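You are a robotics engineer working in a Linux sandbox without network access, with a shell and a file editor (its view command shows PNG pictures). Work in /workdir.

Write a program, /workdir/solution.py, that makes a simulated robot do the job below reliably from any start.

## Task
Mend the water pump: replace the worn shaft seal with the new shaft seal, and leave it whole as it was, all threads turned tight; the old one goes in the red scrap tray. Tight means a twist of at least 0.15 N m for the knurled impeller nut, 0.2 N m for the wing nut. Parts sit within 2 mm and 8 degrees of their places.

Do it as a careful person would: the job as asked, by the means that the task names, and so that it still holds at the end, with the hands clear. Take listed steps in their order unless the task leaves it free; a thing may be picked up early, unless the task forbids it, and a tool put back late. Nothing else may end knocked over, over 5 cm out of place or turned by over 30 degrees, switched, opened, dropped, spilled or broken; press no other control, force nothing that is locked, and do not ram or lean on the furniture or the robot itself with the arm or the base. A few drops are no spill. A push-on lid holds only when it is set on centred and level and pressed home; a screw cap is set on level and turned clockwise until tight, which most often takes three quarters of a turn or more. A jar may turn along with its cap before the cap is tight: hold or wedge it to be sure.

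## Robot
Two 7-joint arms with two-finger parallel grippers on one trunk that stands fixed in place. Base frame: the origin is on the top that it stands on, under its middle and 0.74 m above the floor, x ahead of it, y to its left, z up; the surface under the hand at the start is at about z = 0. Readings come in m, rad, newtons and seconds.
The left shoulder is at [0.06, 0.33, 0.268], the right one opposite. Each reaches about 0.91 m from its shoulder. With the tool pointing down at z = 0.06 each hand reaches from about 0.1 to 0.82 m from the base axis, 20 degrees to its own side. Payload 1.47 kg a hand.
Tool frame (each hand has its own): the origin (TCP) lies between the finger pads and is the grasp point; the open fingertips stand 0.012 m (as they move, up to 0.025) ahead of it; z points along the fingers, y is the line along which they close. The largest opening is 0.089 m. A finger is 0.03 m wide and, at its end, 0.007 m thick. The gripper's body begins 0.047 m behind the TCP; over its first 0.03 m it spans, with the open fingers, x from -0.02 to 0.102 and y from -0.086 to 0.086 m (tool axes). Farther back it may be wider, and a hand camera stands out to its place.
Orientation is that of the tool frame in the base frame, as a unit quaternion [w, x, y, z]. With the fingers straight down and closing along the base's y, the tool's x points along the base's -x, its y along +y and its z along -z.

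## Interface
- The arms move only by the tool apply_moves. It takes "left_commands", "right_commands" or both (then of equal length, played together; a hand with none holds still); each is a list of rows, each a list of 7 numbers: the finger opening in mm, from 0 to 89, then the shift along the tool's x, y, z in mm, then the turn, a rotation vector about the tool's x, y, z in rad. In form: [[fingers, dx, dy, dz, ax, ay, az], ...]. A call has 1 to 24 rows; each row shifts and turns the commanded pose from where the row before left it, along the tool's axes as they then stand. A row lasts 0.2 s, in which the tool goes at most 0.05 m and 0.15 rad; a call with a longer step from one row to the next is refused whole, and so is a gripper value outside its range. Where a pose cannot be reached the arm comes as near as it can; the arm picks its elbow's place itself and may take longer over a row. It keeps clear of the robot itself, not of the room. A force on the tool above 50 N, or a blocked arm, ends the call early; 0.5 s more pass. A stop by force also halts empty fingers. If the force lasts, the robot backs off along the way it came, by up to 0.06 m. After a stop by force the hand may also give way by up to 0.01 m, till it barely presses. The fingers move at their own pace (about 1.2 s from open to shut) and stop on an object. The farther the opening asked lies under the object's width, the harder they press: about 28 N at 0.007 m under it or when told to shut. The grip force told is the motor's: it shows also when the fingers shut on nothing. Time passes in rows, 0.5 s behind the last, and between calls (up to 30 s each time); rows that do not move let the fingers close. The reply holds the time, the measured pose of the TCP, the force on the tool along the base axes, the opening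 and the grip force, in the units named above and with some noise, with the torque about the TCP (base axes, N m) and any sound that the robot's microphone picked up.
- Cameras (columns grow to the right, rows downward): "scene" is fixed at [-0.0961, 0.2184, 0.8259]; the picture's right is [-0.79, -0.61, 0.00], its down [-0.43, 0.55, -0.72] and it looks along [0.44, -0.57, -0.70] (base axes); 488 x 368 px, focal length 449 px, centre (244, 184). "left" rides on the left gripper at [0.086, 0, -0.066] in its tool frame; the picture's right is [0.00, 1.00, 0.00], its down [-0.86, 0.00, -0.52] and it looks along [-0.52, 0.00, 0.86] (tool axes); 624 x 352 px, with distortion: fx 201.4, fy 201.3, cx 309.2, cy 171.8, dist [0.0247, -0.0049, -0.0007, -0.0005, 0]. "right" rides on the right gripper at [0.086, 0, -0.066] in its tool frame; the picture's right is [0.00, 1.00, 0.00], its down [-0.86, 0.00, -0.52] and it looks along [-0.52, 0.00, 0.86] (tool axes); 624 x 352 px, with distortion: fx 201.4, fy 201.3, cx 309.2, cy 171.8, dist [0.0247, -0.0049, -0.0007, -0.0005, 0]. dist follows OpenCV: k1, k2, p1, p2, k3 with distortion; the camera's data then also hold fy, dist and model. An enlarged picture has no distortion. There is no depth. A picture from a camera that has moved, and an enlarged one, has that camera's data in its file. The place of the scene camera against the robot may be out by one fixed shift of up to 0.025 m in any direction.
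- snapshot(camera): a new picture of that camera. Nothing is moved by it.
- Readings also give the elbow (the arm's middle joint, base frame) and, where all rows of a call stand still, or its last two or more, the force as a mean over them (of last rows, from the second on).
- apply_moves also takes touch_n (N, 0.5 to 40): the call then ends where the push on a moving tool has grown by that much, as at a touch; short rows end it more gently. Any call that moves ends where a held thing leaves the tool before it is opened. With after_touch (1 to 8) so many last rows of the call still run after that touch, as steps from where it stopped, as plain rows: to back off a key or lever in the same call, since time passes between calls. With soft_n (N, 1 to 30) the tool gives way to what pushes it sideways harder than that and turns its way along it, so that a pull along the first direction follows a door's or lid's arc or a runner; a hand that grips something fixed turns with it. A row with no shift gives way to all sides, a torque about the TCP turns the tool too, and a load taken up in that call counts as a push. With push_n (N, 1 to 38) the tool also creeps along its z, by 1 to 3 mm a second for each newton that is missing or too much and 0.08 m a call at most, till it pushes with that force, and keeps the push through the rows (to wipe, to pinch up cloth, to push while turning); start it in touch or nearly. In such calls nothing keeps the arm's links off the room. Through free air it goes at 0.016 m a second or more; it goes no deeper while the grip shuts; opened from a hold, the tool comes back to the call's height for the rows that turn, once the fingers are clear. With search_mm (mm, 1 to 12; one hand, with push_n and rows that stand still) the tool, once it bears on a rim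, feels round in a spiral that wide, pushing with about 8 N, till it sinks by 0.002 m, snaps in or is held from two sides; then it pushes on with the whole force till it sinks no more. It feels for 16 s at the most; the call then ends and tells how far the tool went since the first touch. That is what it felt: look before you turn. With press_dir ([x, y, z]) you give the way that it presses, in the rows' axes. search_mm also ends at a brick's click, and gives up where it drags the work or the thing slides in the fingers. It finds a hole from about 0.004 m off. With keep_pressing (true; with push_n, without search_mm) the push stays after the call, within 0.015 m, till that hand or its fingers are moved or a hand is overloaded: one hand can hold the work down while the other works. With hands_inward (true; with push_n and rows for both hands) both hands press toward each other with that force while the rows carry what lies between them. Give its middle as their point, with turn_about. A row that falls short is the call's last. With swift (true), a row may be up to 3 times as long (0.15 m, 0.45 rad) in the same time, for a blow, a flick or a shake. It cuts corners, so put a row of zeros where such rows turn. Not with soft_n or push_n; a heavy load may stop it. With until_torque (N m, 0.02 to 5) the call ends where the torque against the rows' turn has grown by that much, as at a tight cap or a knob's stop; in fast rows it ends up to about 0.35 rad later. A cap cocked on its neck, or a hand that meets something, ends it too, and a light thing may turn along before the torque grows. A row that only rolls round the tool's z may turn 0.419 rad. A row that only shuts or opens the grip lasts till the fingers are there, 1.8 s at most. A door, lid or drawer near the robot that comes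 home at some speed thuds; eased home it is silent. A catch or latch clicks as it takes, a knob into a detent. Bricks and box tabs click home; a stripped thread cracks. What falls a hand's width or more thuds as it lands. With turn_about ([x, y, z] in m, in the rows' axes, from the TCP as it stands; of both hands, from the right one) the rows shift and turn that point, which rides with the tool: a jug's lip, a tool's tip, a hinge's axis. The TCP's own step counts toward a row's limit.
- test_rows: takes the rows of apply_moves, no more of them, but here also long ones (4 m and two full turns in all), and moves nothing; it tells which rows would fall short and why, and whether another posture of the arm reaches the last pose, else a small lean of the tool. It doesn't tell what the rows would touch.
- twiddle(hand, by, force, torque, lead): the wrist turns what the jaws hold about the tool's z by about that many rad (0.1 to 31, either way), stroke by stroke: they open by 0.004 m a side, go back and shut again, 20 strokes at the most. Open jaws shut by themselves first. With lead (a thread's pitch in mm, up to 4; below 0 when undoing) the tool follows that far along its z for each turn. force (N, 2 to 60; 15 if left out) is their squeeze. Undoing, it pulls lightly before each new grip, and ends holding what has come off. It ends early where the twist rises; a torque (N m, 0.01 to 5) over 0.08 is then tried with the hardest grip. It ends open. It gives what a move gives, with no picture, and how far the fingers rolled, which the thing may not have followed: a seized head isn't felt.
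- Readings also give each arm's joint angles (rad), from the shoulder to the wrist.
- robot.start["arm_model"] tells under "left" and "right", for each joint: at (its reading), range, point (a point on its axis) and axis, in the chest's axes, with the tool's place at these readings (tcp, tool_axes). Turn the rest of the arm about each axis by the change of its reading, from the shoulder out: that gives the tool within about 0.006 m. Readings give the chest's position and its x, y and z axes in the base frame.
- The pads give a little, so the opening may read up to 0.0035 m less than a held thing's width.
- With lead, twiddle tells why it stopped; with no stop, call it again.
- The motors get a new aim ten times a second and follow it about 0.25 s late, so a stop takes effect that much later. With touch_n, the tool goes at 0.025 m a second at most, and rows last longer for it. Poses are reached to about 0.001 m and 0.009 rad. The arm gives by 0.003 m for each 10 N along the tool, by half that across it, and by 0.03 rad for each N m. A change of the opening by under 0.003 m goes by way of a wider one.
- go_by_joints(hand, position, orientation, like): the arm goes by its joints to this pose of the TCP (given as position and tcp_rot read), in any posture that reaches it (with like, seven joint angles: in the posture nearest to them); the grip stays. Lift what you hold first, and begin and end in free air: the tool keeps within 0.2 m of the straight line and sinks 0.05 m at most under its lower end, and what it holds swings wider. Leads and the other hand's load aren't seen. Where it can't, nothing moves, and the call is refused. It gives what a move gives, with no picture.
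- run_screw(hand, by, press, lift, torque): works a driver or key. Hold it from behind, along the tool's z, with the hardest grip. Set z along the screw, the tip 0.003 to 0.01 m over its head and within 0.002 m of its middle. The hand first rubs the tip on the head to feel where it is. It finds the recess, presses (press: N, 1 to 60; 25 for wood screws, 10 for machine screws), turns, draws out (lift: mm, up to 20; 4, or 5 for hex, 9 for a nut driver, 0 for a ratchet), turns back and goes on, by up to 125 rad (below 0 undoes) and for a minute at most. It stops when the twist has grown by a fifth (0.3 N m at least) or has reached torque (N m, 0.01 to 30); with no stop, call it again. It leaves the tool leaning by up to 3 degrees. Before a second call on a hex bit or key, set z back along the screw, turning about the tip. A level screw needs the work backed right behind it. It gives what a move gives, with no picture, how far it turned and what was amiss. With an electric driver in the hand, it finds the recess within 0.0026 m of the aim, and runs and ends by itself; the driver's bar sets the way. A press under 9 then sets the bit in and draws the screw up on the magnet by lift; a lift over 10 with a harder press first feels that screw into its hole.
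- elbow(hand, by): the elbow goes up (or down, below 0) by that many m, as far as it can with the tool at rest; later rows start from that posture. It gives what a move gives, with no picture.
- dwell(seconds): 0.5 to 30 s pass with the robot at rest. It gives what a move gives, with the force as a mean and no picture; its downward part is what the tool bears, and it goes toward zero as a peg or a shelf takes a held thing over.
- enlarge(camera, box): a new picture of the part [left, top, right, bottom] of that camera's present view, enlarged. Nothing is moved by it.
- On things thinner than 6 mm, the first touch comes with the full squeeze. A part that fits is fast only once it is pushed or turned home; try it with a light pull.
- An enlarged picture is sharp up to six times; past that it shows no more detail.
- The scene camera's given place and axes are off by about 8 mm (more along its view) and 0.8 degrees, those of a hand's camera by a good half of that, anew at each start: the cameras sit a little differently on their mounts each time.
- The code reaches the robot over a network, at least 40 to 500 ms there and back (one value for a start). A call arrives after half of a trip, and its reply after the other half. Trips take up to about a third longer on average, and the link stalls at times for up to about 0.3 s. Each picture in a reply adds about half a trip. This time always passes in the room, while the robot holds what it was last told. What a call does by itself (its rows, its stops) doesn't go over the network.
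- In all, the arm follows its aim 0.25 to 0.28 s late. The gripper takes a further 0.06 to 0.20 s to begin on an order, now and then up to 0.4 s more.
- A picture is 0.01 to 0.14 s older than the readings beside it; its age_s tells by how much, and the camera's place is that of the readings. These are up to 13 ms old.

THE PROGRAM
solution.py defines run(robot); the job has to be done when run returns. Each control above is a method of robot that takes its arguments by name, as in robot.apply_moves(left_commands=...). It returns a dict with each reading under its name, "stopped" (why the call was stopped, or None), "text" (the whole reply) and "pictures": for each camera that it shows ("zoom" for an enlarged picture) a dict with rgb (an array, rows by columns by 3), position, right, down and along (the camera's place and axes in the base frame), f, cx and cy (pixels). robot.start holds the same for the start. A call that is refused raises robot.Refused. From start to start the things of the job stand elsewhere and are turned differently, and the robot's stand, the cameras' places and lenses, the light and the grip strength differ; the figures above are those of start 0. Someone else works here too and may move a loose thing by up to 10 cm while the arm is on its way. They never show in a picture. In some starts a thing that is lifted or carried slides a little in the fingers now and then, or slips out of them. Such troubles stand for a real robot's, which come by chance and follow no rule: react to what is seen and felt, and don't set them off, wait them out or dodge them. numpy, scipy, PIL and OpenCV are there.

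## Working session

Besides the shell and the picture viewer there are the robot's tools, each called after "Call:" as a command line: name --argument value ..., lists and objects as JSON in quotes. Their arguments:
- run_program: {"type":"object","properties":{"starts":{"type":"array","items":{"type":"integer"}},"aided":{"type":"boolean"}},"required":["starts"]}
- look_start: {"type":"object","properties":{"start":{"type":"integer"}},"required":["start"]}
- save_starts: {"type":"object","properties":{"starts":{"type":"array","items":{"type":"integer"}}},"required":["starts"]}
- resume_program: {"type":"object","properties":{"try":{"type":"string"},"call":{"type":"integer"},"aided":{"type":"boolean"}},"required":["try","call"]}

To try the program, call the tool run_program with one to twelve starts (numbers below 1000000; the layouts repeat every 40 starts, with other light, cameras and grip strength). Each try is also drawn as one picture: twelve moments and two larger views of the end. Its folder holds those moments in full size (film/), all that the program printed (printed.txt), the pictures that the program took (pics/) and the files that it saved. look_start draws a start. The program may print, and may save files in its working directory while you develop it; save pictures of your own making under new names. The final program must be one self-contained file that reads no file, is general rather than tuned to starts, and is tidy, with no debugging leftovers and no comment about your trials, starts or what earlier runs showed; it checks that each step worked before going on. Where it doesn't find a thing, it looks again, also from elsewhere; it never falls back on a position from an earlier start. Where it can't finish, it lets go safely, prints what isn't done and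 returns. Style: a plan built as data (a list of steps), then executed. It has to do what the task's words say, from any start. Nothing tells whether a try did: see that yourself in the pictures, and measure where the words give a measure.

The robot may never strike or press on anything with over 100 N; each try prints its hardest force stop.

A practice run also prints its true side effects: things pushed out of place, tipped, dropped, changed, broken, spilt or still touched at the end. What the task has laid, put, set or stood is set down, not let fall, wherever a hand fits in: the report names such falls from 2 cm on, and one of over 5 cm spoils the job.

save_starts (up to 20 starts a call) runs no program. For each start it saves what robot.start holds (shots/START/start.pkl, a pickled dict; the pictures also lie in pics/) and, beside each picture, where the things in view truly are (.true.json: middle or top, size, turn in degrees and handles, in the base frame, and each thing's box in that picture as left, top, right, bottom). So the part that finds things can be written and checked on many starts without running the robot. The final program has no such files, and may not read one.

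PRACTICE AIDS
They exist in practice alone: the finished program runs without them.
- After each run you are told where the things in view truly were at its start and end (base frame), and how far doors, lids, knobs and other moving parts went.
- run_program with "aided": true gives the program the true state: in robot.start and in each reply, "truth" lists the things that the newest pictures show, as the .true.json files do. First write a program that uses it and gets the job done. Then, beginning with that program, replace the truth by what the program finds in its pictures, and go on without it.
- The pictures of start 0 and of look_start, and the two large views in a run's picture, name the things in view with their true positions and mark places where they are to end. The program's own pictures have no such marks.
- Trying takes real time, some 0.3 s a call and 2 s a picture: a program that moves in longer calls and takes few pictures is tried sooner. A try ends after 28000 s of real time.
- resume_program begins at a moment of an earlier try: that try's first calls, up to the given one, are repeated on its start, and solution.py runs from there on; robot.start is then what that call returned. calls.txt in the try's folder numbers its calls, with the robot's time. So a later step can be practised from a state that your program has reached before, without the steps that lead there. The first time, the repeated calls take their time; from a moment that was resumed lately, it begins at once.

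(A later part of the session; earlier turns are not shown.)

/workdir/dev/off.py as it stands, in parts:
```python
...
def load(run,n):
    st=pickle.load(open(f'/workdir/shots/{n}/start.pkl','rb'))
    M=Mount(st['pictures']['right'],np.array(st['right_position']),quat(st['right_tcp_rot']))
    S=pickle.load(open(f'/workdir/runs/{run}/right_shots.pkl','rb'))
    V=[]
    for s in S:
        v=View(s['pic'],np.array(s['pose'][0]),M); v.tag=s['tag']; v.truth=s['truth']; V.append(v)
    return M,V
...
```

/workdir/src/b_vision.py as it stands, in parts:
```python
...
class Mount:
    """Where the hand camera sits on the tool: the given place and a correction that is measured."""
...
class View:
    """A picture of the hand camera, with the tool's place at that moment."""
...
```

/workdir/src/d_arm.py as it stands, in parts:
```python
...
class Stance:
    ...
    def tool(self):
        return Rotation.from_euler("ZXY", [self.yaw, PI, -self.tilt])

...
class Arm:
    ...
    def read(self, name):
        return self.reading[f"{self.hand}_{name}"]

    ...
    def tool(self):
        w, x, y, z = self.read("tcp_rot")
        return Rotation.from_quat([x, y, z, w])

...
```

```bash
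cd /workdir; cut -c1-210 runs/020_start15/log.txt | sed -n '1,400p' | awk 'NR<=75 || NR>=118' | head -190
```

```text
   4.0    #1 apply 0  p [340.3, -438.2, 345.9] y-180 l0.0 F [0.4, -0.5, 0.1] T 0.02 w88.9 g0 J3 0.3 J7 2.5 
   7.1    #2 go_by 0  p [300.0, -149.9, 350.3] y0 l0.2 F [0.5, 0.9, 0.4] T 0.01 w88.9 g0 J3 0.0 J7 0.6 
   8.0    #3 apply 1  p [299.8, -150.2, 350.1] y0 l0.2 F [-0.4, -0.3, -0.8] T 0.01 w88.9 g0 J3 0.0 J7 0.6 
   8.0  > measure_pump [245.4, -122.0, 0.0]
   8.0   > overlook [245.4, -122.0, 0.0] 0.260
   8.0    > travel S([245.4, -122.0, 260.0] y149 t0)
  15.6       #5 apply 20  p [245.1, -121.5, 260.8] y148 l0.1 F [0.1, -0.5, 0.0] T -0.05 w60.1 g0 J3 -0.4 J7 -1.5 
  15.6   > overlook [258.6, -124.4, 0.0] 0.180
  15.6    > travel S([258.6, -124.4, 180.0] y146 t0)
  17.5       #7 apply 4  p [256.6, -125.0, 181.4] y146 l0.2 F [0.8, -0.2, 0.3] T 0.01 w60.1 g0 J3 -0.4 J7 -1.5 
  17.5   > overlook [258.6, -124.4, 0.0] 0.180
  17.5    > travel S([258.6, -124.4, 180.0] y46 t0)
  21.4       #9 apply 14  p [258.9, -124.7, 180.4] y46 l0.1 F [0.5, 0.1, -0.5] T 0.0 w60.1 g0 J3 -0.1 J7 0.0 
  21.4   > overlook [258.6, -124.4, 0.0] 0.180
  21.4    > travel S([258.6, -124.4, 180.0] y-54 t0)
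  25.3       #11 apply 14  p [258.0, -124.5, 180.6] y-54 l0.2 F [0.3, -0.3, 0.1] T -0.05 w60.1 g0 J3 0.2 J7 1.6 
  25.3   > overlook [258.6, -124.4, 0.0] 0.260
  25.3    > travel S([258.6, -124.4, 260.0] y-54 t0)
  27.3       #13 apply 4  p [257.3, -123.6, 259.4] y-54 l0.2 F [0.6, -1.0, 0.6] T -0.01 w60.1 g0 J3 0.2 J7 1.6 
  27.3   > overlook [255.0, -58.9, 119.0] 0.180
  27.3    > travel S([255.0, -58.9, 180.0] y26 t0)
  32.2       #15 apply 11  p [255.0, -59.3, 181.4] y26 l0.3 F [0.3, 0.2, 0.4] T 0.0 w60.1 g0 J3 0.1 J7 0.5 
  32.2   > overlook [252.4, -182.8, 119.0] 0.180
  32.2    > travel S([252.4, -182.8, 180.0] y66 t0)
  34.6       #17 apply 6  p [251.4, -183.7, 181.8] y66 l0.4 F [-0.1, 0.7, -0.4] T 0.0 w60.1 g0 J3 -0.2 J7 -0.4 
  34.6  < measure True [253.5, -120.8, 0.0] -1.34 [7.5, -0.7, -8.5, 14.2, 4.2, 10.8]
  34.6  > overlook [373.5, -320.8, 0.0] 0.330
  34.6   > travel S([373.5, -320.8, 330.0] y2 t0)
  39.6      #19 apply 9  p [371.7, -322.5, 331.5] y2 l0.1 F [-0.2, 0.2, 0.0] T 0.0 w60.1 g0 J3 -0.3 J7 0.2 
  39.6  > pick_out new seal View [253.5, -120.8, 0.0] 0.400
  39.6   < spot new seal near [173.1, -316.4, 0.0] True [174.3, -315.9, 0.0] yaw 0.0 TRUE [170.0, -315.0, 6.0] foot 0 yaw 81.0 tilt 0 pic 9
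  39.6  < pick_out True
  39.6  > overlook [333.5, -140.8, 0.0] 0.330
  39.6   > travel S([333.5, -140.8, 330.0] y6 t0)
  43.8      #22 apply 7  p [334.2, -140.7, 330.8] y6 l0.1 F [0.5, 0.4, -0.6] T 0.02 w60.1 g0 J3 -0.0 J7 0.5 
  43.8  > overlook [213.5, 29.2, 0.0] 0.330
  43.8   > travel S([213.5, 29.2, 330.0] y-5 t0)
  46.6      #24 apply 8  p [212.6, 29.4, 330.4] y-5 l0.2 F [0.6, -0.1, 0.1] T -0.03 w60.1 g0 J3 0.4 J7 1.1 
  46.6  > overlook [373.5, 99.2, 0.0] 0.330
  46.6   > travel S([373.5, 99.2, 330.0] y-3 t0)
  49.1      #26 apply 7  p [373.1, 100.6, 330.0] y-3 l0.1 F [0.6, -0.1, -0.5] T 0.02 w60.1 g0 J3 0.3 J7 1.0 
  49.1  > lift_off first wing nut
  49.1   > unscrew first wing nut
  49.1    > grip_on_pump first wing nut 1.571
  49.1     > travel S([254.9, -58.8, 177.5] y-36 t0)
  52.2        #28 apply 9  p [256.5, -57.1, 178.5] y-36 l0.3 F [-0.5, 0.7, -0.2] T -0.02 w42.1 g0 J3 0.3 J7 1.5 
  52.2     < spot first wing nut near [254.9, -58.8, 110.0] True [252.7, -56.8, 110.0] yaw -50.5 TRUE [253.0, -58.0, 120.0] foot 110 yaw -90.0 tilt 0 pic 13
  52.2     > overlook [253.5, -120.8, 0.0] 0.200
  52.2      > travel S([253.5, -120.8, 200.0] y47 t0)
  55.8         #30 apply 12  p [253.6, -120.9, 200.2] y47 l0.2 F [-0.4, 0.1, -0.1] T 0.0 w42.1 g0 J3 -0.1 J7 0.0 
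  55.8     > check_pump
  55.8     < check_pump True
  55.8     < spot first wing nut near [254.9, -58.8, 110.0] True [252.9, -59.3, 110.0] yaw -50.5 TRUE [253.0, -58.0, 120.0] foot 110 yaw -90.0 tilt 0 pic 15
  55.8     > close_on first wing nut S([254.9, -58.8, 145.5] y-51 t0)
  60.1        #33 apply 13  p [254.1, -58.2, 165.5] y-50 l0.2 F [0.4, -0.3, 0.1] T -0.03 w42.1 g0 J3 0.4 J7 1.7 
  61.0        #34 apply 1  p [254.9, -58.9, 165.6] y-51 l0.3 F [0.2, -0.4, -0.3] T -0.02 w42.1 g0 J3 0.4 J7 1.7 
  62.8        #35 apply 5 touch=6 p [255.7, -59.7, 145.7] y-51 l0.4 F [0.6, -0.5, -0.5] T 0.03 w42.1 g0 J3 0.4 J7 1.7 
  64.8        #36 apply 2  p [254.1, -59.0, 145.2] y-50 l0.3 F [-1.6, -1.3, 1.3] T 0.03 w3.2 g18 J3 0.4 J7 1.7 
  64.8     < hold [0.5, -0.0, 35.2] gap 3.2
  67.5       #37 apply 9 push_=3 p [252.2, -57.3, 145.8] y144 l0.6 F [-7.2, 6.5, -3.6] T -0.01 w3.2 g19 J3 -0.1 J7 -1.5 
  67.5    < turn 3.400 False turns 0.54
  71.1       #38 apply 9  p [254.9, -59.1, 146.6] y-36 l0.5 F [0.6, 0.4, -0.1] T -0.01 w42.0 g0 J3 0.4 J7 1.4 
  72.8       #39 apply 2  p [253.9, -58.1, 146.4] y-35 l0.3 F [-2.9, 0.2, 0.2] T 0.01 w3.3 g19 J3 0.4 J7 1.4 
  75.4       #40 apply 8 push_=3 p [252.5, -57.5, 146.9] y145 l0.4 F [-4.7, 3.9, -4.2] T -0.01 w3.3 g18 J3 -0.1 J7 -1.6 
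  75.4    < turn 3.138 False turns 1.04
  79.0       #41 apply 9  p [254.3, -57.9, 147.7] y-36 l0.0 F [0.0, -0.5, -0.8] T -0.01 w41.7 g0 J3 0.5 J7 1.4 
  80.9       #42 apply 2  p [255.1, -59.3, 146.7] y-35 l0.0 F [0.4, -0.2, 0.1] T 0.01 w3.2 g19 J3 0.4 J7 1.4 
  83.5       #43 apply 8 push_=3 p [251.6, -57.0, 147.5] y145 l0.6 F [-5.1, 9.1, -2.4] T -0.04 w3.2 g18 J3 -0.0 J7 -1.6 
  83.5    < turn 3.132 False turns 1.54
  87.2       #44 apply 9  p [254.4, -57.7, 150.4] y-36 l0.3 F [-0.2, 1.1, -1.1] T 0.0 w42.0 g0 J3 0.5 J7 1.4 
  89.1       #45 apply 2  p [255.7, -59.5, 147.5] y-35 l0.3 F [0.7, 0.6, 0.6] T -0.01 w3.4 g19 J3 0.5 J7 1.4 
  91.8       #46 apply 8 push_=3 p [252.0, -57.9, 149.8] y144 l0.5 F [-7.2, 8.7, -8.6] T -0.02 w3.4 g18 J3 0.0 J7 -1.6 
  91.8    < turn 3.134 False turns 2.04
  95.8       #47 apply 9  p [255.6, -59.6, 153.0] y-36 l0.3 F [-0.1, 0.1, -0.8] T 0.0 w41.9 g0 J3 0.5 J7 1.4 
  97.8       #48 apply 2  p [255.2, -58.3, 148.0] y-36 l0.4 F [1.2, 1.5, -0.2] T 0.01 w3.3 g18 J3 0.5 J7 1.4 
 168.0      #77 apply 3 touch=3 p [167.2, 27.8, 43.1] y73 l0.3 F [0.0, -0.1, 0.0] T 0.04 w3.3 g18 J3 0.5 J7 0.1 
 169.9      #78 apply 9 touch=2.5 p [167.3, 27.8, 36.1] y73 l0.2 F [-0.1, -0.4, 0.3] T -0.01 w3.3 g18 J3 0.5 J7 0.1 stopped in row 6 : the force on the tool changed by as much as was asked
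 169.9    > let_go table [167.4, 27.7, 0.0]
 171.4       #79 apply 1  p [167.3, 27.9, 36.0] y73 l0.3 F [0.2, -0.8, 0.2] T 0.02 w42.0 g0 J3 0.5 J7 0.1 
 173.0       #80 apply 4  p [167.6, 27.2, 80.6] y73 l0.4 F [-0.5, -0.5, 0.0] T -0.02 w42.0 g0 J3 0.5 J7 -0.0 
 173.0   < spot first wing nut near [167.4, 27.7, 0.0] True [166.5, 26.1, 0.0] yaw 72.5 TRUE [167.0, 27.0, 10.0] foot 0 yaw -147.0 tilt 0 pic 16
 173.0  > lift_off second wing nut
 173.0   > unscrew second wing nut
 173.0    > grip_on_pump second wing nut 1.571
 173.0     > travel S([252.0, -182.8, 177.5] y-53 t0)
 174.8        #82 apply 3  p [165.6, 26.9, 178.2] y73 l0.3 F [0.7, 0.4, 0.4] T -0.02 w42.0 g0 J3 0.5 J7 -0.1 
 179.0        #83 apply 17  p [249.6, -182.8, 176.4] y-53 l0.3 F [0.2, -0.7, 0.0] T -0.01 w42.0 g0 J3 0.4 J7 1.3 
 179.0     < spot second wing nut near [252.0, -182.8, 110.0] True [253.2, -180.7, 110.0] yaw -52.8 TRUE [253.0, -182.0, 120.0] foot 110 yaw -91.0 tilt 0 pic 17
 179.0     > overlook [253.5, -120.8, 0.0] 0.200
 179.0      > travel S([253.5, -120.8, 200.0] y47 t0)
 183.0         #85 apply 14  p [253.1, -120.3, 198.3] y47 l0.2 F [0.0, 0.1, 0.3] T 0.01 w42.0 g0 J3 0.2 J7 -0.1 
 183.0     > check_pump
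 183.0     < check_pump True
 183.0     < spot second wing nut near [252.0, -182.8, 110.0] False [253.2, -180.7, 110.0] yaw -52.8 TRUE [253.0, -182.0, 120.0] foot 110 yaw -91.0 tilt 0 pic 19
 183.0     > travel S([252.0, -182.8, 177.5] y-53 t0)
 187.4        #88 apply 14  p [251.6, -182.6, 175.9] y-53 l0.3 F [0.0, 0.3, 0.4] T -0.04 w42.0 g0 J3 0.4 J7 1.3 
 187.4     < spot second wing nut near [252.0, -182.8, 110.0] True [253.4, -180.7, 110.0] yaw -52.8 TRUE [253.0, -182.0, 120.0] foot 110 yaw -91.0 tilt 0 pic 20
 187.4     > overlook [253.5, -120.8, 0.0] 0.200
 187.4      > travel S([253.5, -120.8, 200.0] y47 t0)
 191.5         #90 apply 14  p [254.1, -120.6, 197.9] y47 l0.0 F [-0.6, -0.1, 0.5] T 0.0 w42.0 g0 J3 0.2 J7 -0.1 
 191.5     > check_pump
 191.5     < check_pump True
 191.5     < spot second wing nut near [252.0, -182.8, 110.0] False [253.4, -180.7, 110.0] yaw -52.8 TRUE [253.0, -182.0, 120.0] foot 110 yaw -91.0 tilt 0 pic 22
 191.5     > travel S([252.0, -182.8, 177.5] y-53 t0)
 195.9        #93 apply 14  p [251.4, -183.4, 176.1] y-52 l0.2 F [-0.4, 0.7, -0.2] T 0.03 w42.0 g0 J3 0.4 J7 1.3 
 195.9     < spot second wing nut near [252.0, -182.8, 110.0] True [253.5, -180.7, 110.0] yaw -52.8 TRUE [253.0, -182.0, 120.0] foot 110 yaw -91.0 tilt 0 pic 23
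 195.9     > overlook [253.5, -120.8, 0.0] 0.200
 195.9      > travel S([253.5, -120.8, 200.0] y47 t0)
 199.9         #95 apply 14  p [254.5, -120.1, 199.3] y47 l0.0 F [0.6, -0.4, -0.1] T 0.01 w42.0 g0 J3 0.2 J7 -0.1 
 199.9     > check_pump
 199.9     < check_pump True
 199.9     < spot second wing nut near [252.0, -182.8, 110.0] False [253.5, -180.7, 110.0] yaw -52.8 TRUE [253.0, -182.0, 120.0] foot 110 yaw -91.0 tilt 0 pic 25
 199.9     !! TROUBLE the second wing nut is not to be seen on the pump
 199.9  > recover
 202.0     #98 apply 1  p [254.4, -120.2, 199.2] y47 l0.0 F [0.0, 0.3, -0.1] T -0.01 w51.9 g0 J3 0.2 J7 -0.1 
 203.7     #99 apply 4  p [253.9, -120.6, 244.4] y47 l0.0 F [0.0, 1.1, 0.1] T 0.02 w51.9 g0 J3 0.2 J7 -0.1 
 203.7  > lift_off second wing nut
 203.7   > unscrew second wing nut
 203.7    > grip_on_pump second wing nut 1.571
 203.7     > travel S([252.0, -182.8, 177.5] y-53 t0)
 207.3        #100 apply 14  p [252.8, -183.0, 175.3] y-53 l0.4 F [0.5, -0.2, 0.1] T 0.01 w42.0 g0 J3 0.4 J7 1.3 
 207.3     < spot second wing nut near [252.0, -182.8, 110.0] True [253.4, -180.6, 110.0] yaw -52.3 TRUE [253.0, -182.0, 120.0] foot 110 yaw -91.0 tilt 0 pic 26
 207.3     > overlook [253.5, -120.8, 0.0] 0.200
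 207.3      > travel S([253.5, -120.8, 200.0] y47 t0)
 211.2         #102 apply 14  p [253.6, -119.5, 198.3] y47 l0.3 F [0.9, 0.8, 0.2] T 0.01 w42.0 g0 J3 0.2 J7 -0.1 
 211.2     > check_pump
 211.2     < check_pump True
 211.2     < spot second wing nut near [252.0, -182.8, 110.0] False [253.4, -180.6, 110.0] yaw -52.3 TRUE [253.0, -182.0, 120.0] foot 110 yaw -91.0 tilt 0 pic 28
 211.2     > travel S([252.0, -182.8, 177.5] y-53 t0)
 215.7        #105 apply 14  p [251.9, -182.0, 175.6] y-53 l0.1 F [0.1, -0.3, -0.9] T -0.01 w42.0 g0 J3 0.4 J7 1.3 
 215.7     < spot second wing nut near [252.0, -182.8, 110.0] True [253.4, -180.7, 110.0] yaw -52.4 TRUE [253.0, -182.0, 120.0] foot 110 yaw -91.0 tilt 0 pic 29
 215.7     > overlook [253.5, -120.8, 0.0] 0.200
 215.7      > travel S([253.5, -120.8, 200.0] y47 t0)
 219.6         #107 apply 14  p [254.6, -120.3, 198.7] y47 l0.3 F [0.8, -0.2, 0.7] T 0.02 w42.0 g0 J3 0.2 J7 -0.1 
 219.6     > check_pump
 219.6     < check_pump True
 219.6     < spot second wing nut near [252.0, -182.8, 110.0] False [253.4, -180.7, 110.0] yaw -52.4 TRUE [253.0, -182.0, 120.0] foot 110 yaw -91.0 tilt 0 pic 31
 219.6     > travel S([252.0, -182.8, 177.5] y-53 t0)
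 224.1        #110 apply 14  p [252.5, -182.2, 176.0] y-53 l0.1 F [0.3, -0.2, 0.0] T -0.01 w42.0 g0 J3 0.4 J7 1.3 
 224.1     < spot second wing nut near [252.0, -182.8, 110.0] True [253.4, -180.7, 110.0] yaw -52.4 TRUE [253.0, -182.0, 120.0] foot 110 yaw -91.0 tilt 0 pic 32
 224.1     > overlook [253.5, -120.8, 0.0] 0.200
 224.1      > travel S([253.5, -120.8, 200.0] y47 t0)
 228.1         #112 apply 14  p [253.5, -119.6, 198.0] y47 l0.3 F [0.0, -0.3, -1.0] T -0.01 w42.0 g0 J3 0.2 J7 -0.1 
 228.1     > check_pump
 228.1     < check_pump True
 228.1     < spot second wing nut near [252.0, -182.8, 110.0] False [253.4, -180.7, 110.0] yaw -52.4 TRUE [253.0, -182.0, 120.0] foot 110 yaw -91.0 tilt 0 pic 34
 228.1     !! TROUBLE the second wing nut is not to be seen on the pump
 228.1  > recover
 230.3     #115 apply 1  p [253.5, -119.9, 197.8] y47 l0.3 F [0.6, 0.5, 0.1] T -0.02 w52.0 g0 J3 0.2 J7 -0.1 
 231.9     #116 apply 4  p [254.5, -119.1, 242.7] y47 l0.3 F [0.3, -0.6, -0.4] T 0.0 w52.0 g0 J3 0.2 J7 -0.1 
 231.9  > lift_off second wing nut
 231.9   > unscrew second wing nut
 231.9    > grip_on_pump second wing nut 1.571
 231.9     > travel S([252.0, -182.8, 177.5] y-53 t0)
 235.6        #117 apply 14  p [252.0, -182.2, 175.3] y-53 l0.2 F [0.7, -0.7, -0.4] T -0.04 w42.0 g0 J3 0.4 J7 1.3 
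 235.6     < spot second wing nut near [252.0, -182.8, 110.0] True [253.2, -180.4, 110.0] yaw -52.5 TRUE [253.0, -182.0, 120.0] foot 110 yaw -91.0 tilt 0 pic 35
 235.6     > overlook [253.5, -120.8, 0.0] 0.200
 235.6      > travel S([253.5, -120.8, 200.0] y47 t0)
 239.6         #119 apply 14  p [253.8, -119.3, 197.4] y47 l0.1 F [-1.0, 0.0, -0.3] T -0.02 w42.0 g0 J3 0.2 J7 -0.1 
 239.6     > check_pump
 239.6     < check_pump True
 239.6     < spot second wing nut near [252.0, -182.8, 110.0] False [253.2, -180.4, 110.0] yaw -52.5 TRUE [253.0, -182.0, 120.0] foot 110 yaw -91.0 tilt 0 pic 37
 239.6     > travel S([252.0, -182.8, 177.5] y-53 t0)
 244.2        #122 apply 14  p [251.1, -181.8, 175.7] y-53 l0.1 F [-0.4, -0.3, 0.0] T 0.01 w42.0 g0 J3 0.4 J7 1.3 
 244.2     < spot second wing nut near [252.0, -182.8, 110.0] True [253.3, -180.6, 110.0] yaw -53.1 TRUE [253.0, -182.0, 120.0] foot 110 yaw -91.0 tilt 0 pic 38
 244.2     > overlook [253.5, -120.8, 0.0] 0.200
 244.2      > travel S([253.5, -120.8, 200.0] y47 t0)
 248.1         #124 apply 14  p [253.4, -119.4, 198.3] y47 l0.4 F [0.1, 0.0, 0.1] T 0.03 w42.0 g0 J3 0.2 J7 -0.1 
 248.1     > check_pump
 248.1     < check_pump True
 248.1     < spot second wing nut near [252.0, -182.8, 110.0] False [253.3, -180.6, 110.0] yaw -53.1 TRUE [253.0, -182.0, 120.0] foot 110 yaw -91.0 tilt 0 pic 40
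 248.1     > travel S([252.0, -182.8, 177.5] y-53 t0)
 252.5        #127 apply 14  p [251.9, -181.8, 174.9] y-53 l0.2 F [0.0, -0.2, -0.7] T -0.01 w42.0 g0 J3 0.4 J7 1.3 
 252.5     < spot second wing nut near [252.0, -182.8, 110.0] True [253.3, -180.6, 110.0] yaw -52.5 TRUE [253.0, -182.0, 120.0] foot 110 yaw -91.0 tilt 0 pic 41
 252.5     > overlook [253.5, -120.8, 0.0] 0.200
 252.5      > travel S([253.5, -120.8, 200.0] y47 t0)
 256.6         #129 apply 14  p [252.9, -119.2, 197.5] y47 l0.1 F [0.1, -0.3, 0.6] T -0.01 w42.0 g0 J3 0.2 J7 -0.1 
 256.6     > check_pump
 256.6     < check_pump True
 256.6     < spot second wing nut near [252.0, -182.8, 110.0] False [253.3, -180.6, 110.0] yaw -52.5 TRUE [253.0, -182.0, 120.0] foot 110 yaw -91.0 tilt 0 pic 43
 256.6     !! TROUBLE the second wing nut is not to be seen on the pump
 256.6  > recover
 258.8     #132 apply 1  p [252.9, -119.2, 197.6] y47 l0.1 F [-0.1, 0.1, 0.7] T 0.0 w51.8 g0 J3 0.2 J7 -0.1 
 260.4     #133 apply 4  p [252.9, -120.7, 242.9] y47 l0.0 F [1.0, 0.0, 0.1] T 0.0 w51.8 g0 J3 0.2 J7 -0.1 
 260.4  > lift_off second wing nut
 260.4   > unscrew second wing nut
 260.4    > grip_on_pump second wing nut 1.571
 260.4     > travel S([252.0, -182.8, 177.5] y-53 t0)
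 264.0        #134 apply 14  p [251.2, -180.6, 175.0] y-53 l0.2 F [0.5, -0.4, -0.1] T 0.05 w42.1 g0 J3 0.4 J7 1.3 
 264.0     < spot second wing nut near [252.0, -182.8, 110.0] True [253.1, -180.8, 110.0] yaw -52.6 TRUE [253.0, -182.0, 120.0] foot 110 yaw -91.0 tilt 0 pic 44
```

```bash
cd /workdir && cut -c1-170 runs/020_start15/log.txt | sed -n '76,118p' | grep -v "^ *[0-9.]* *[<>]" ; cat >> dev/off.py <<'E'
def views(run,error=None):
    V=[];M=None
    for f in sorted(glob.glob(f'/workdir/runs/{run}/v[0-9]*.pkl')):
        d=pickle.load(open(f,'rb'))
        if M is None:
            M=Mount.__new__(Mount); M.place=d['place']; M.axes=Rotation.from_quat(d['axes'])
        M.error=d['error']; v=View(d['pic'],d['tcp'],M); v.truth=d['truth'] or []; v.pic=d['pic']; v.t=d['t']; V.append(v)
    return M,V
E
cat > dev/t9.py <<'E'
exec(open('/workdir/dev/off.py').read())
for run in('020_start15','020_start3'):
    M,V=views(run)
    print(run,M.error*1000)
    for v in V[:18]: print(v.t,v.tool.inv().apply(v.pic['position']-v.tcp-v.tool.apply(M.place))*1000,v.pic.get('age_s'))
E
python3 dev/t9.py
```

```text
 100.3       #49 apply 8 push_=3 p [253.6, -57.5, 148.6] y145 l0.6 F [-1.6, 9.6, -2.7] T -0.01 w3.3 g19 J3 0.0 J7 -1.6 
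 104.0       #50 apply 9  p [254.2, -59.2, 150.7] y-36 l0.3 F [0.1, -0.2, 0.1] T 0.03 w42.2 g0 J3 0.6 J7 1.3 
 106.0       #51 apply 2  p [256.1, -58.8, 148.6] y-35 l0.1 F [0.0, 1.1, -0.4] T 0.0 w3.2 g18 J3 0.6 J7 1.3 
 108.6       #52 apply 8 push_=3 p [252.5, -56.8, 149.4] y144 l0.3 F [-5.4, 9.5, -2.2] T -0.02 w3.2 g18 J3 0.1 J7 -1.6 
 112.2       #53 apply 9  p [255.9, -59.8, 153.5] y-36 l0.0 F [0.5, 0.5, 0.6] T 0.0 w41.9 g0 J3 0.6 J7 1.3 
 114.1       #54 apply 2  p [255.0, -58.1, 147.7] y-35 l0.2 F [0.2, 0.8, -0.5] T -0.01 w3.5 g18 J3 0.6 J7 1.3 
 116.8       #55 apply 8 push_=3 p [253.7, -57.2, 148.3] y145 l0.1 F [-1.0, 2.6, -0.2] T -0.02 w3.5 g19 J3 0.1 J7 -1.6 
 119.9       #56 apply 9  p [255.0, -58.4, 150.8] y-36 l0.1 F [0.4, -0.2, 0.0] T -0.03 w41.9 g0 J3 0.6 J7 1.3 
 121.9       #57 apply 2  p [255.7, -58.6, 148.2] y-35 l0.2 F [0.4, 2.3, -0.1] T 0.01 w3.5 g19 J3 0.6 J7 1.3 
 124.7       #58 apply 8 push_=3 p [253.0, -56.8, 148.9] y145 l0.2 F [-4.6, 10.2, -1.3] T -0.02 w3.5 g18 J3 0.1 J7 -1.6 
 128.4       #59 apply 9  p [255.3, -58.0, 152.3] y-36 l0.1 F [-0.5, 0.4, 0.6] T 0.0 w41.8 g0 J3 0.6 J7 1.3 
 130.3       #60 apply 2  p [255.6, -58.6, 149.3] y-35 l0.5 F [1.4, 2.4, 0.6] T 0.0 w3.1 g19 J3 0.6 J7 1.3 
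 133.0       #61 apply 8 push_=3 p [252.9, -56.9, 150.1] y145 l0.5 F [-4.6, 10.2, -1.7] T -0.03 w3.1 g18 J3 0.1 J7 -1.6 
 136.6       #62 apply 9  p [255.1, -59.2, 153.1] y-36 l0.2 F [-0.3, 0.7, 0.3] T 0.04 w42.3 g0 J3 0.6 J7 1.3 
 138.6       #63 apply 2  p [255.2, -58.2, 149.5] y-35 l0.3 F [2.9, 2.5, 0.7] T -0.01 w3.3 g19 J3 0.6 J7 1.3 
 141.1       #64 apply 8 push_=3 p [253.4, -57.2, 150.2] y144 l0.3 F [-1.5, 7.9, -2.5] T 0.0 w3.3 g18 J3 0.1 J7 -1.6 
 144.7       #65 apply 9  p [253.8, -59.1, 151.2] y-36 l0.4 F [-0.5, 0.1, 0.2] T -0.01 w41.9 g0 J3 0.6 J7 1.3 
 146.6       #66 apply 2  p [255.6, -58.5, 151.1] y-35 l0.2 F [1.2, 0.9, 0.1] T 0.0 w3.4 g18 J3 0.6 J7 1.3 
 149.4       #67 apply 8 push_=3 p [253.3, -57.0, 151.3] y144 l0.4 F [-1.3, 6.9, -1.8] T -0.02 w3.4 g18 J3 0.1 J7 -1.6 
 153.0       #68 apply 9  p [254.9, -58.0, 152.7] y-36 l0.4 F [-0.2, 0.9, 0.1] T 0.0 w42.2 g0 J3 0.6 J7 1.3 
 154.7       #69 apply 2  p [255.3, -58.2, 151.2] y-35 l0.1 F [1.6, 2.2, 0.2] T 0.0 w3.3 g18 J3 0.6 J7 1.3 
 157.3       #70 apply 8 push_=3 p [253.9, -57.8, 152.8] y144 l0.3 F [-2.1, 3.0, -0.2] T -0.01 w3.3 g18 J3 0.1 J7 -1.6 
 158.6       #71 apply 3 push_=4 p [254.8, -59.4, 157.4] y144 l0.2 F [0.4, 0.2, 0.1] T 0.03 w3.3 g18 J3 0.1 J7 -1.6 
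 160.0     #72 apply 3 touch=14 p [255.0, -58.5, 161.8] y144 l0.2 F [0.6, -0.1, -1.1] T 0.02 w3.3 g18 J3 0.1 J7 -1.6 
 161.4       #73 apply 1  p [254.5, -59.1, 165.2] y144 l0.2 F [0.5, 0.2, 0.0] T -0.04 w3.3 g18 J3 0.1 J7 -1.6 
 163.9       #74 apply 9  p [168.9, 29.1, 164.0] y73 l0.2 F [-0.7, -0.7, -0.3] T 0.01 w3.3 g18 J3 0.5 J7 -0.1 
 165.7       #75 apply 5  p [168.3, 27.8, 56.6] y74 l0.1 F [-0.6, -0.1, 0.0] T 0.0 w3.3 g19 J3 0.5 J7 0.0 
 166.7      #76 apply 1  p [168.5, 28.2, 55.5] y73 l0.3 F [0.1, 0.9, -0.9] T -0.02 w3.3 g19 J3 0.5 J7 0.0 
 168.0      #77 apply 3 touch=3 p [167.2, 27.8, 43.1] y73 l0.3 F [0.0, -0.1, 0.0] T 0.04 w3.3 g18 J3 0.5 J7 0.1 
020_start15 [ 7.46 -0.74 -8.51 14.21  4.2  10.76]
8.0 [ 2.53 -0.32  0.28] 0.038
15.6 [ 0.35  1.04 -0.22] 0.023
17.5 [0.54 0.76 0.02] 0.04
21.4 [2.4  0.44 0.28] 0.025
25.3 [ 1.64 -1.48  0.19] 0.034
27.3 [ 2.16 -1.43  0.22] 0.025
32.2 [2.69 0.34 0.34] 0.031
34.6 [2.22 1.03 0.06] 0.03
39.6 [ 2.77 -0.15  0.19] 0.024
39.6 [ 2.69 -0.21  0.22] 0.05
43.8 [ 2.53 -0.04  0.29] 0.047
46.6 [ 2.39 -0.71  0.14] 0.038
49.1 [ 2.22 -0.4  -0.02] 0.029
52.2 [ 2.34 -0.98  0.44] 0.035
55.8 [2.57 0.66 0.09] 0.041
55.8 [2.57 0.64 0.09] 0.052
173.0 [2.15 0.84 0.55] 0.034
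179.0 [ 1.92 -1.57  0.44] 0.032
020_start3 [ 0.83 -0.46 -9.69  8.77 -1.11 -5.36]
7.9 [-1.78 -1.29  0.12] 0.05
15.9 [ 0.14  0.15 -0.23] 0.049
17.8 [ 0.1   0.08 -0.03] 0.039
21.7 [-0.74 -1.57 -0.25] 0.03
25.6 [-2.24 -0.72  0.21] 0.024
27.6 [-2.11 -0.51  0.11] 0.022
32.9 [-1.24 -1.59  0.07] 0.042
35.3 [-0.47 -1.27  0.02] 0.03
39.7 [-1.97 -1.47  0.06] 0.045
39.7 [-2.07 -1.52  0.16] 0.051
43.9 [-1.67 -0.93  0.01] 0.05
46.5 [-1.83 -1.43 -0.29] 0.025
49.0 [-2.35 -1.2   0.24] 0.033
52.1 [-2.24 -1.27  0.07] 0.039
166.7 [-0.54 -1.62  0.11] 0.03
171.7 [-2.14 -0.62 -0.16] 0.036
292.9 [-1.18 -1.71  0.11] 0.05
296.4 [-2.07 -1.92  0.09] 0.037
```

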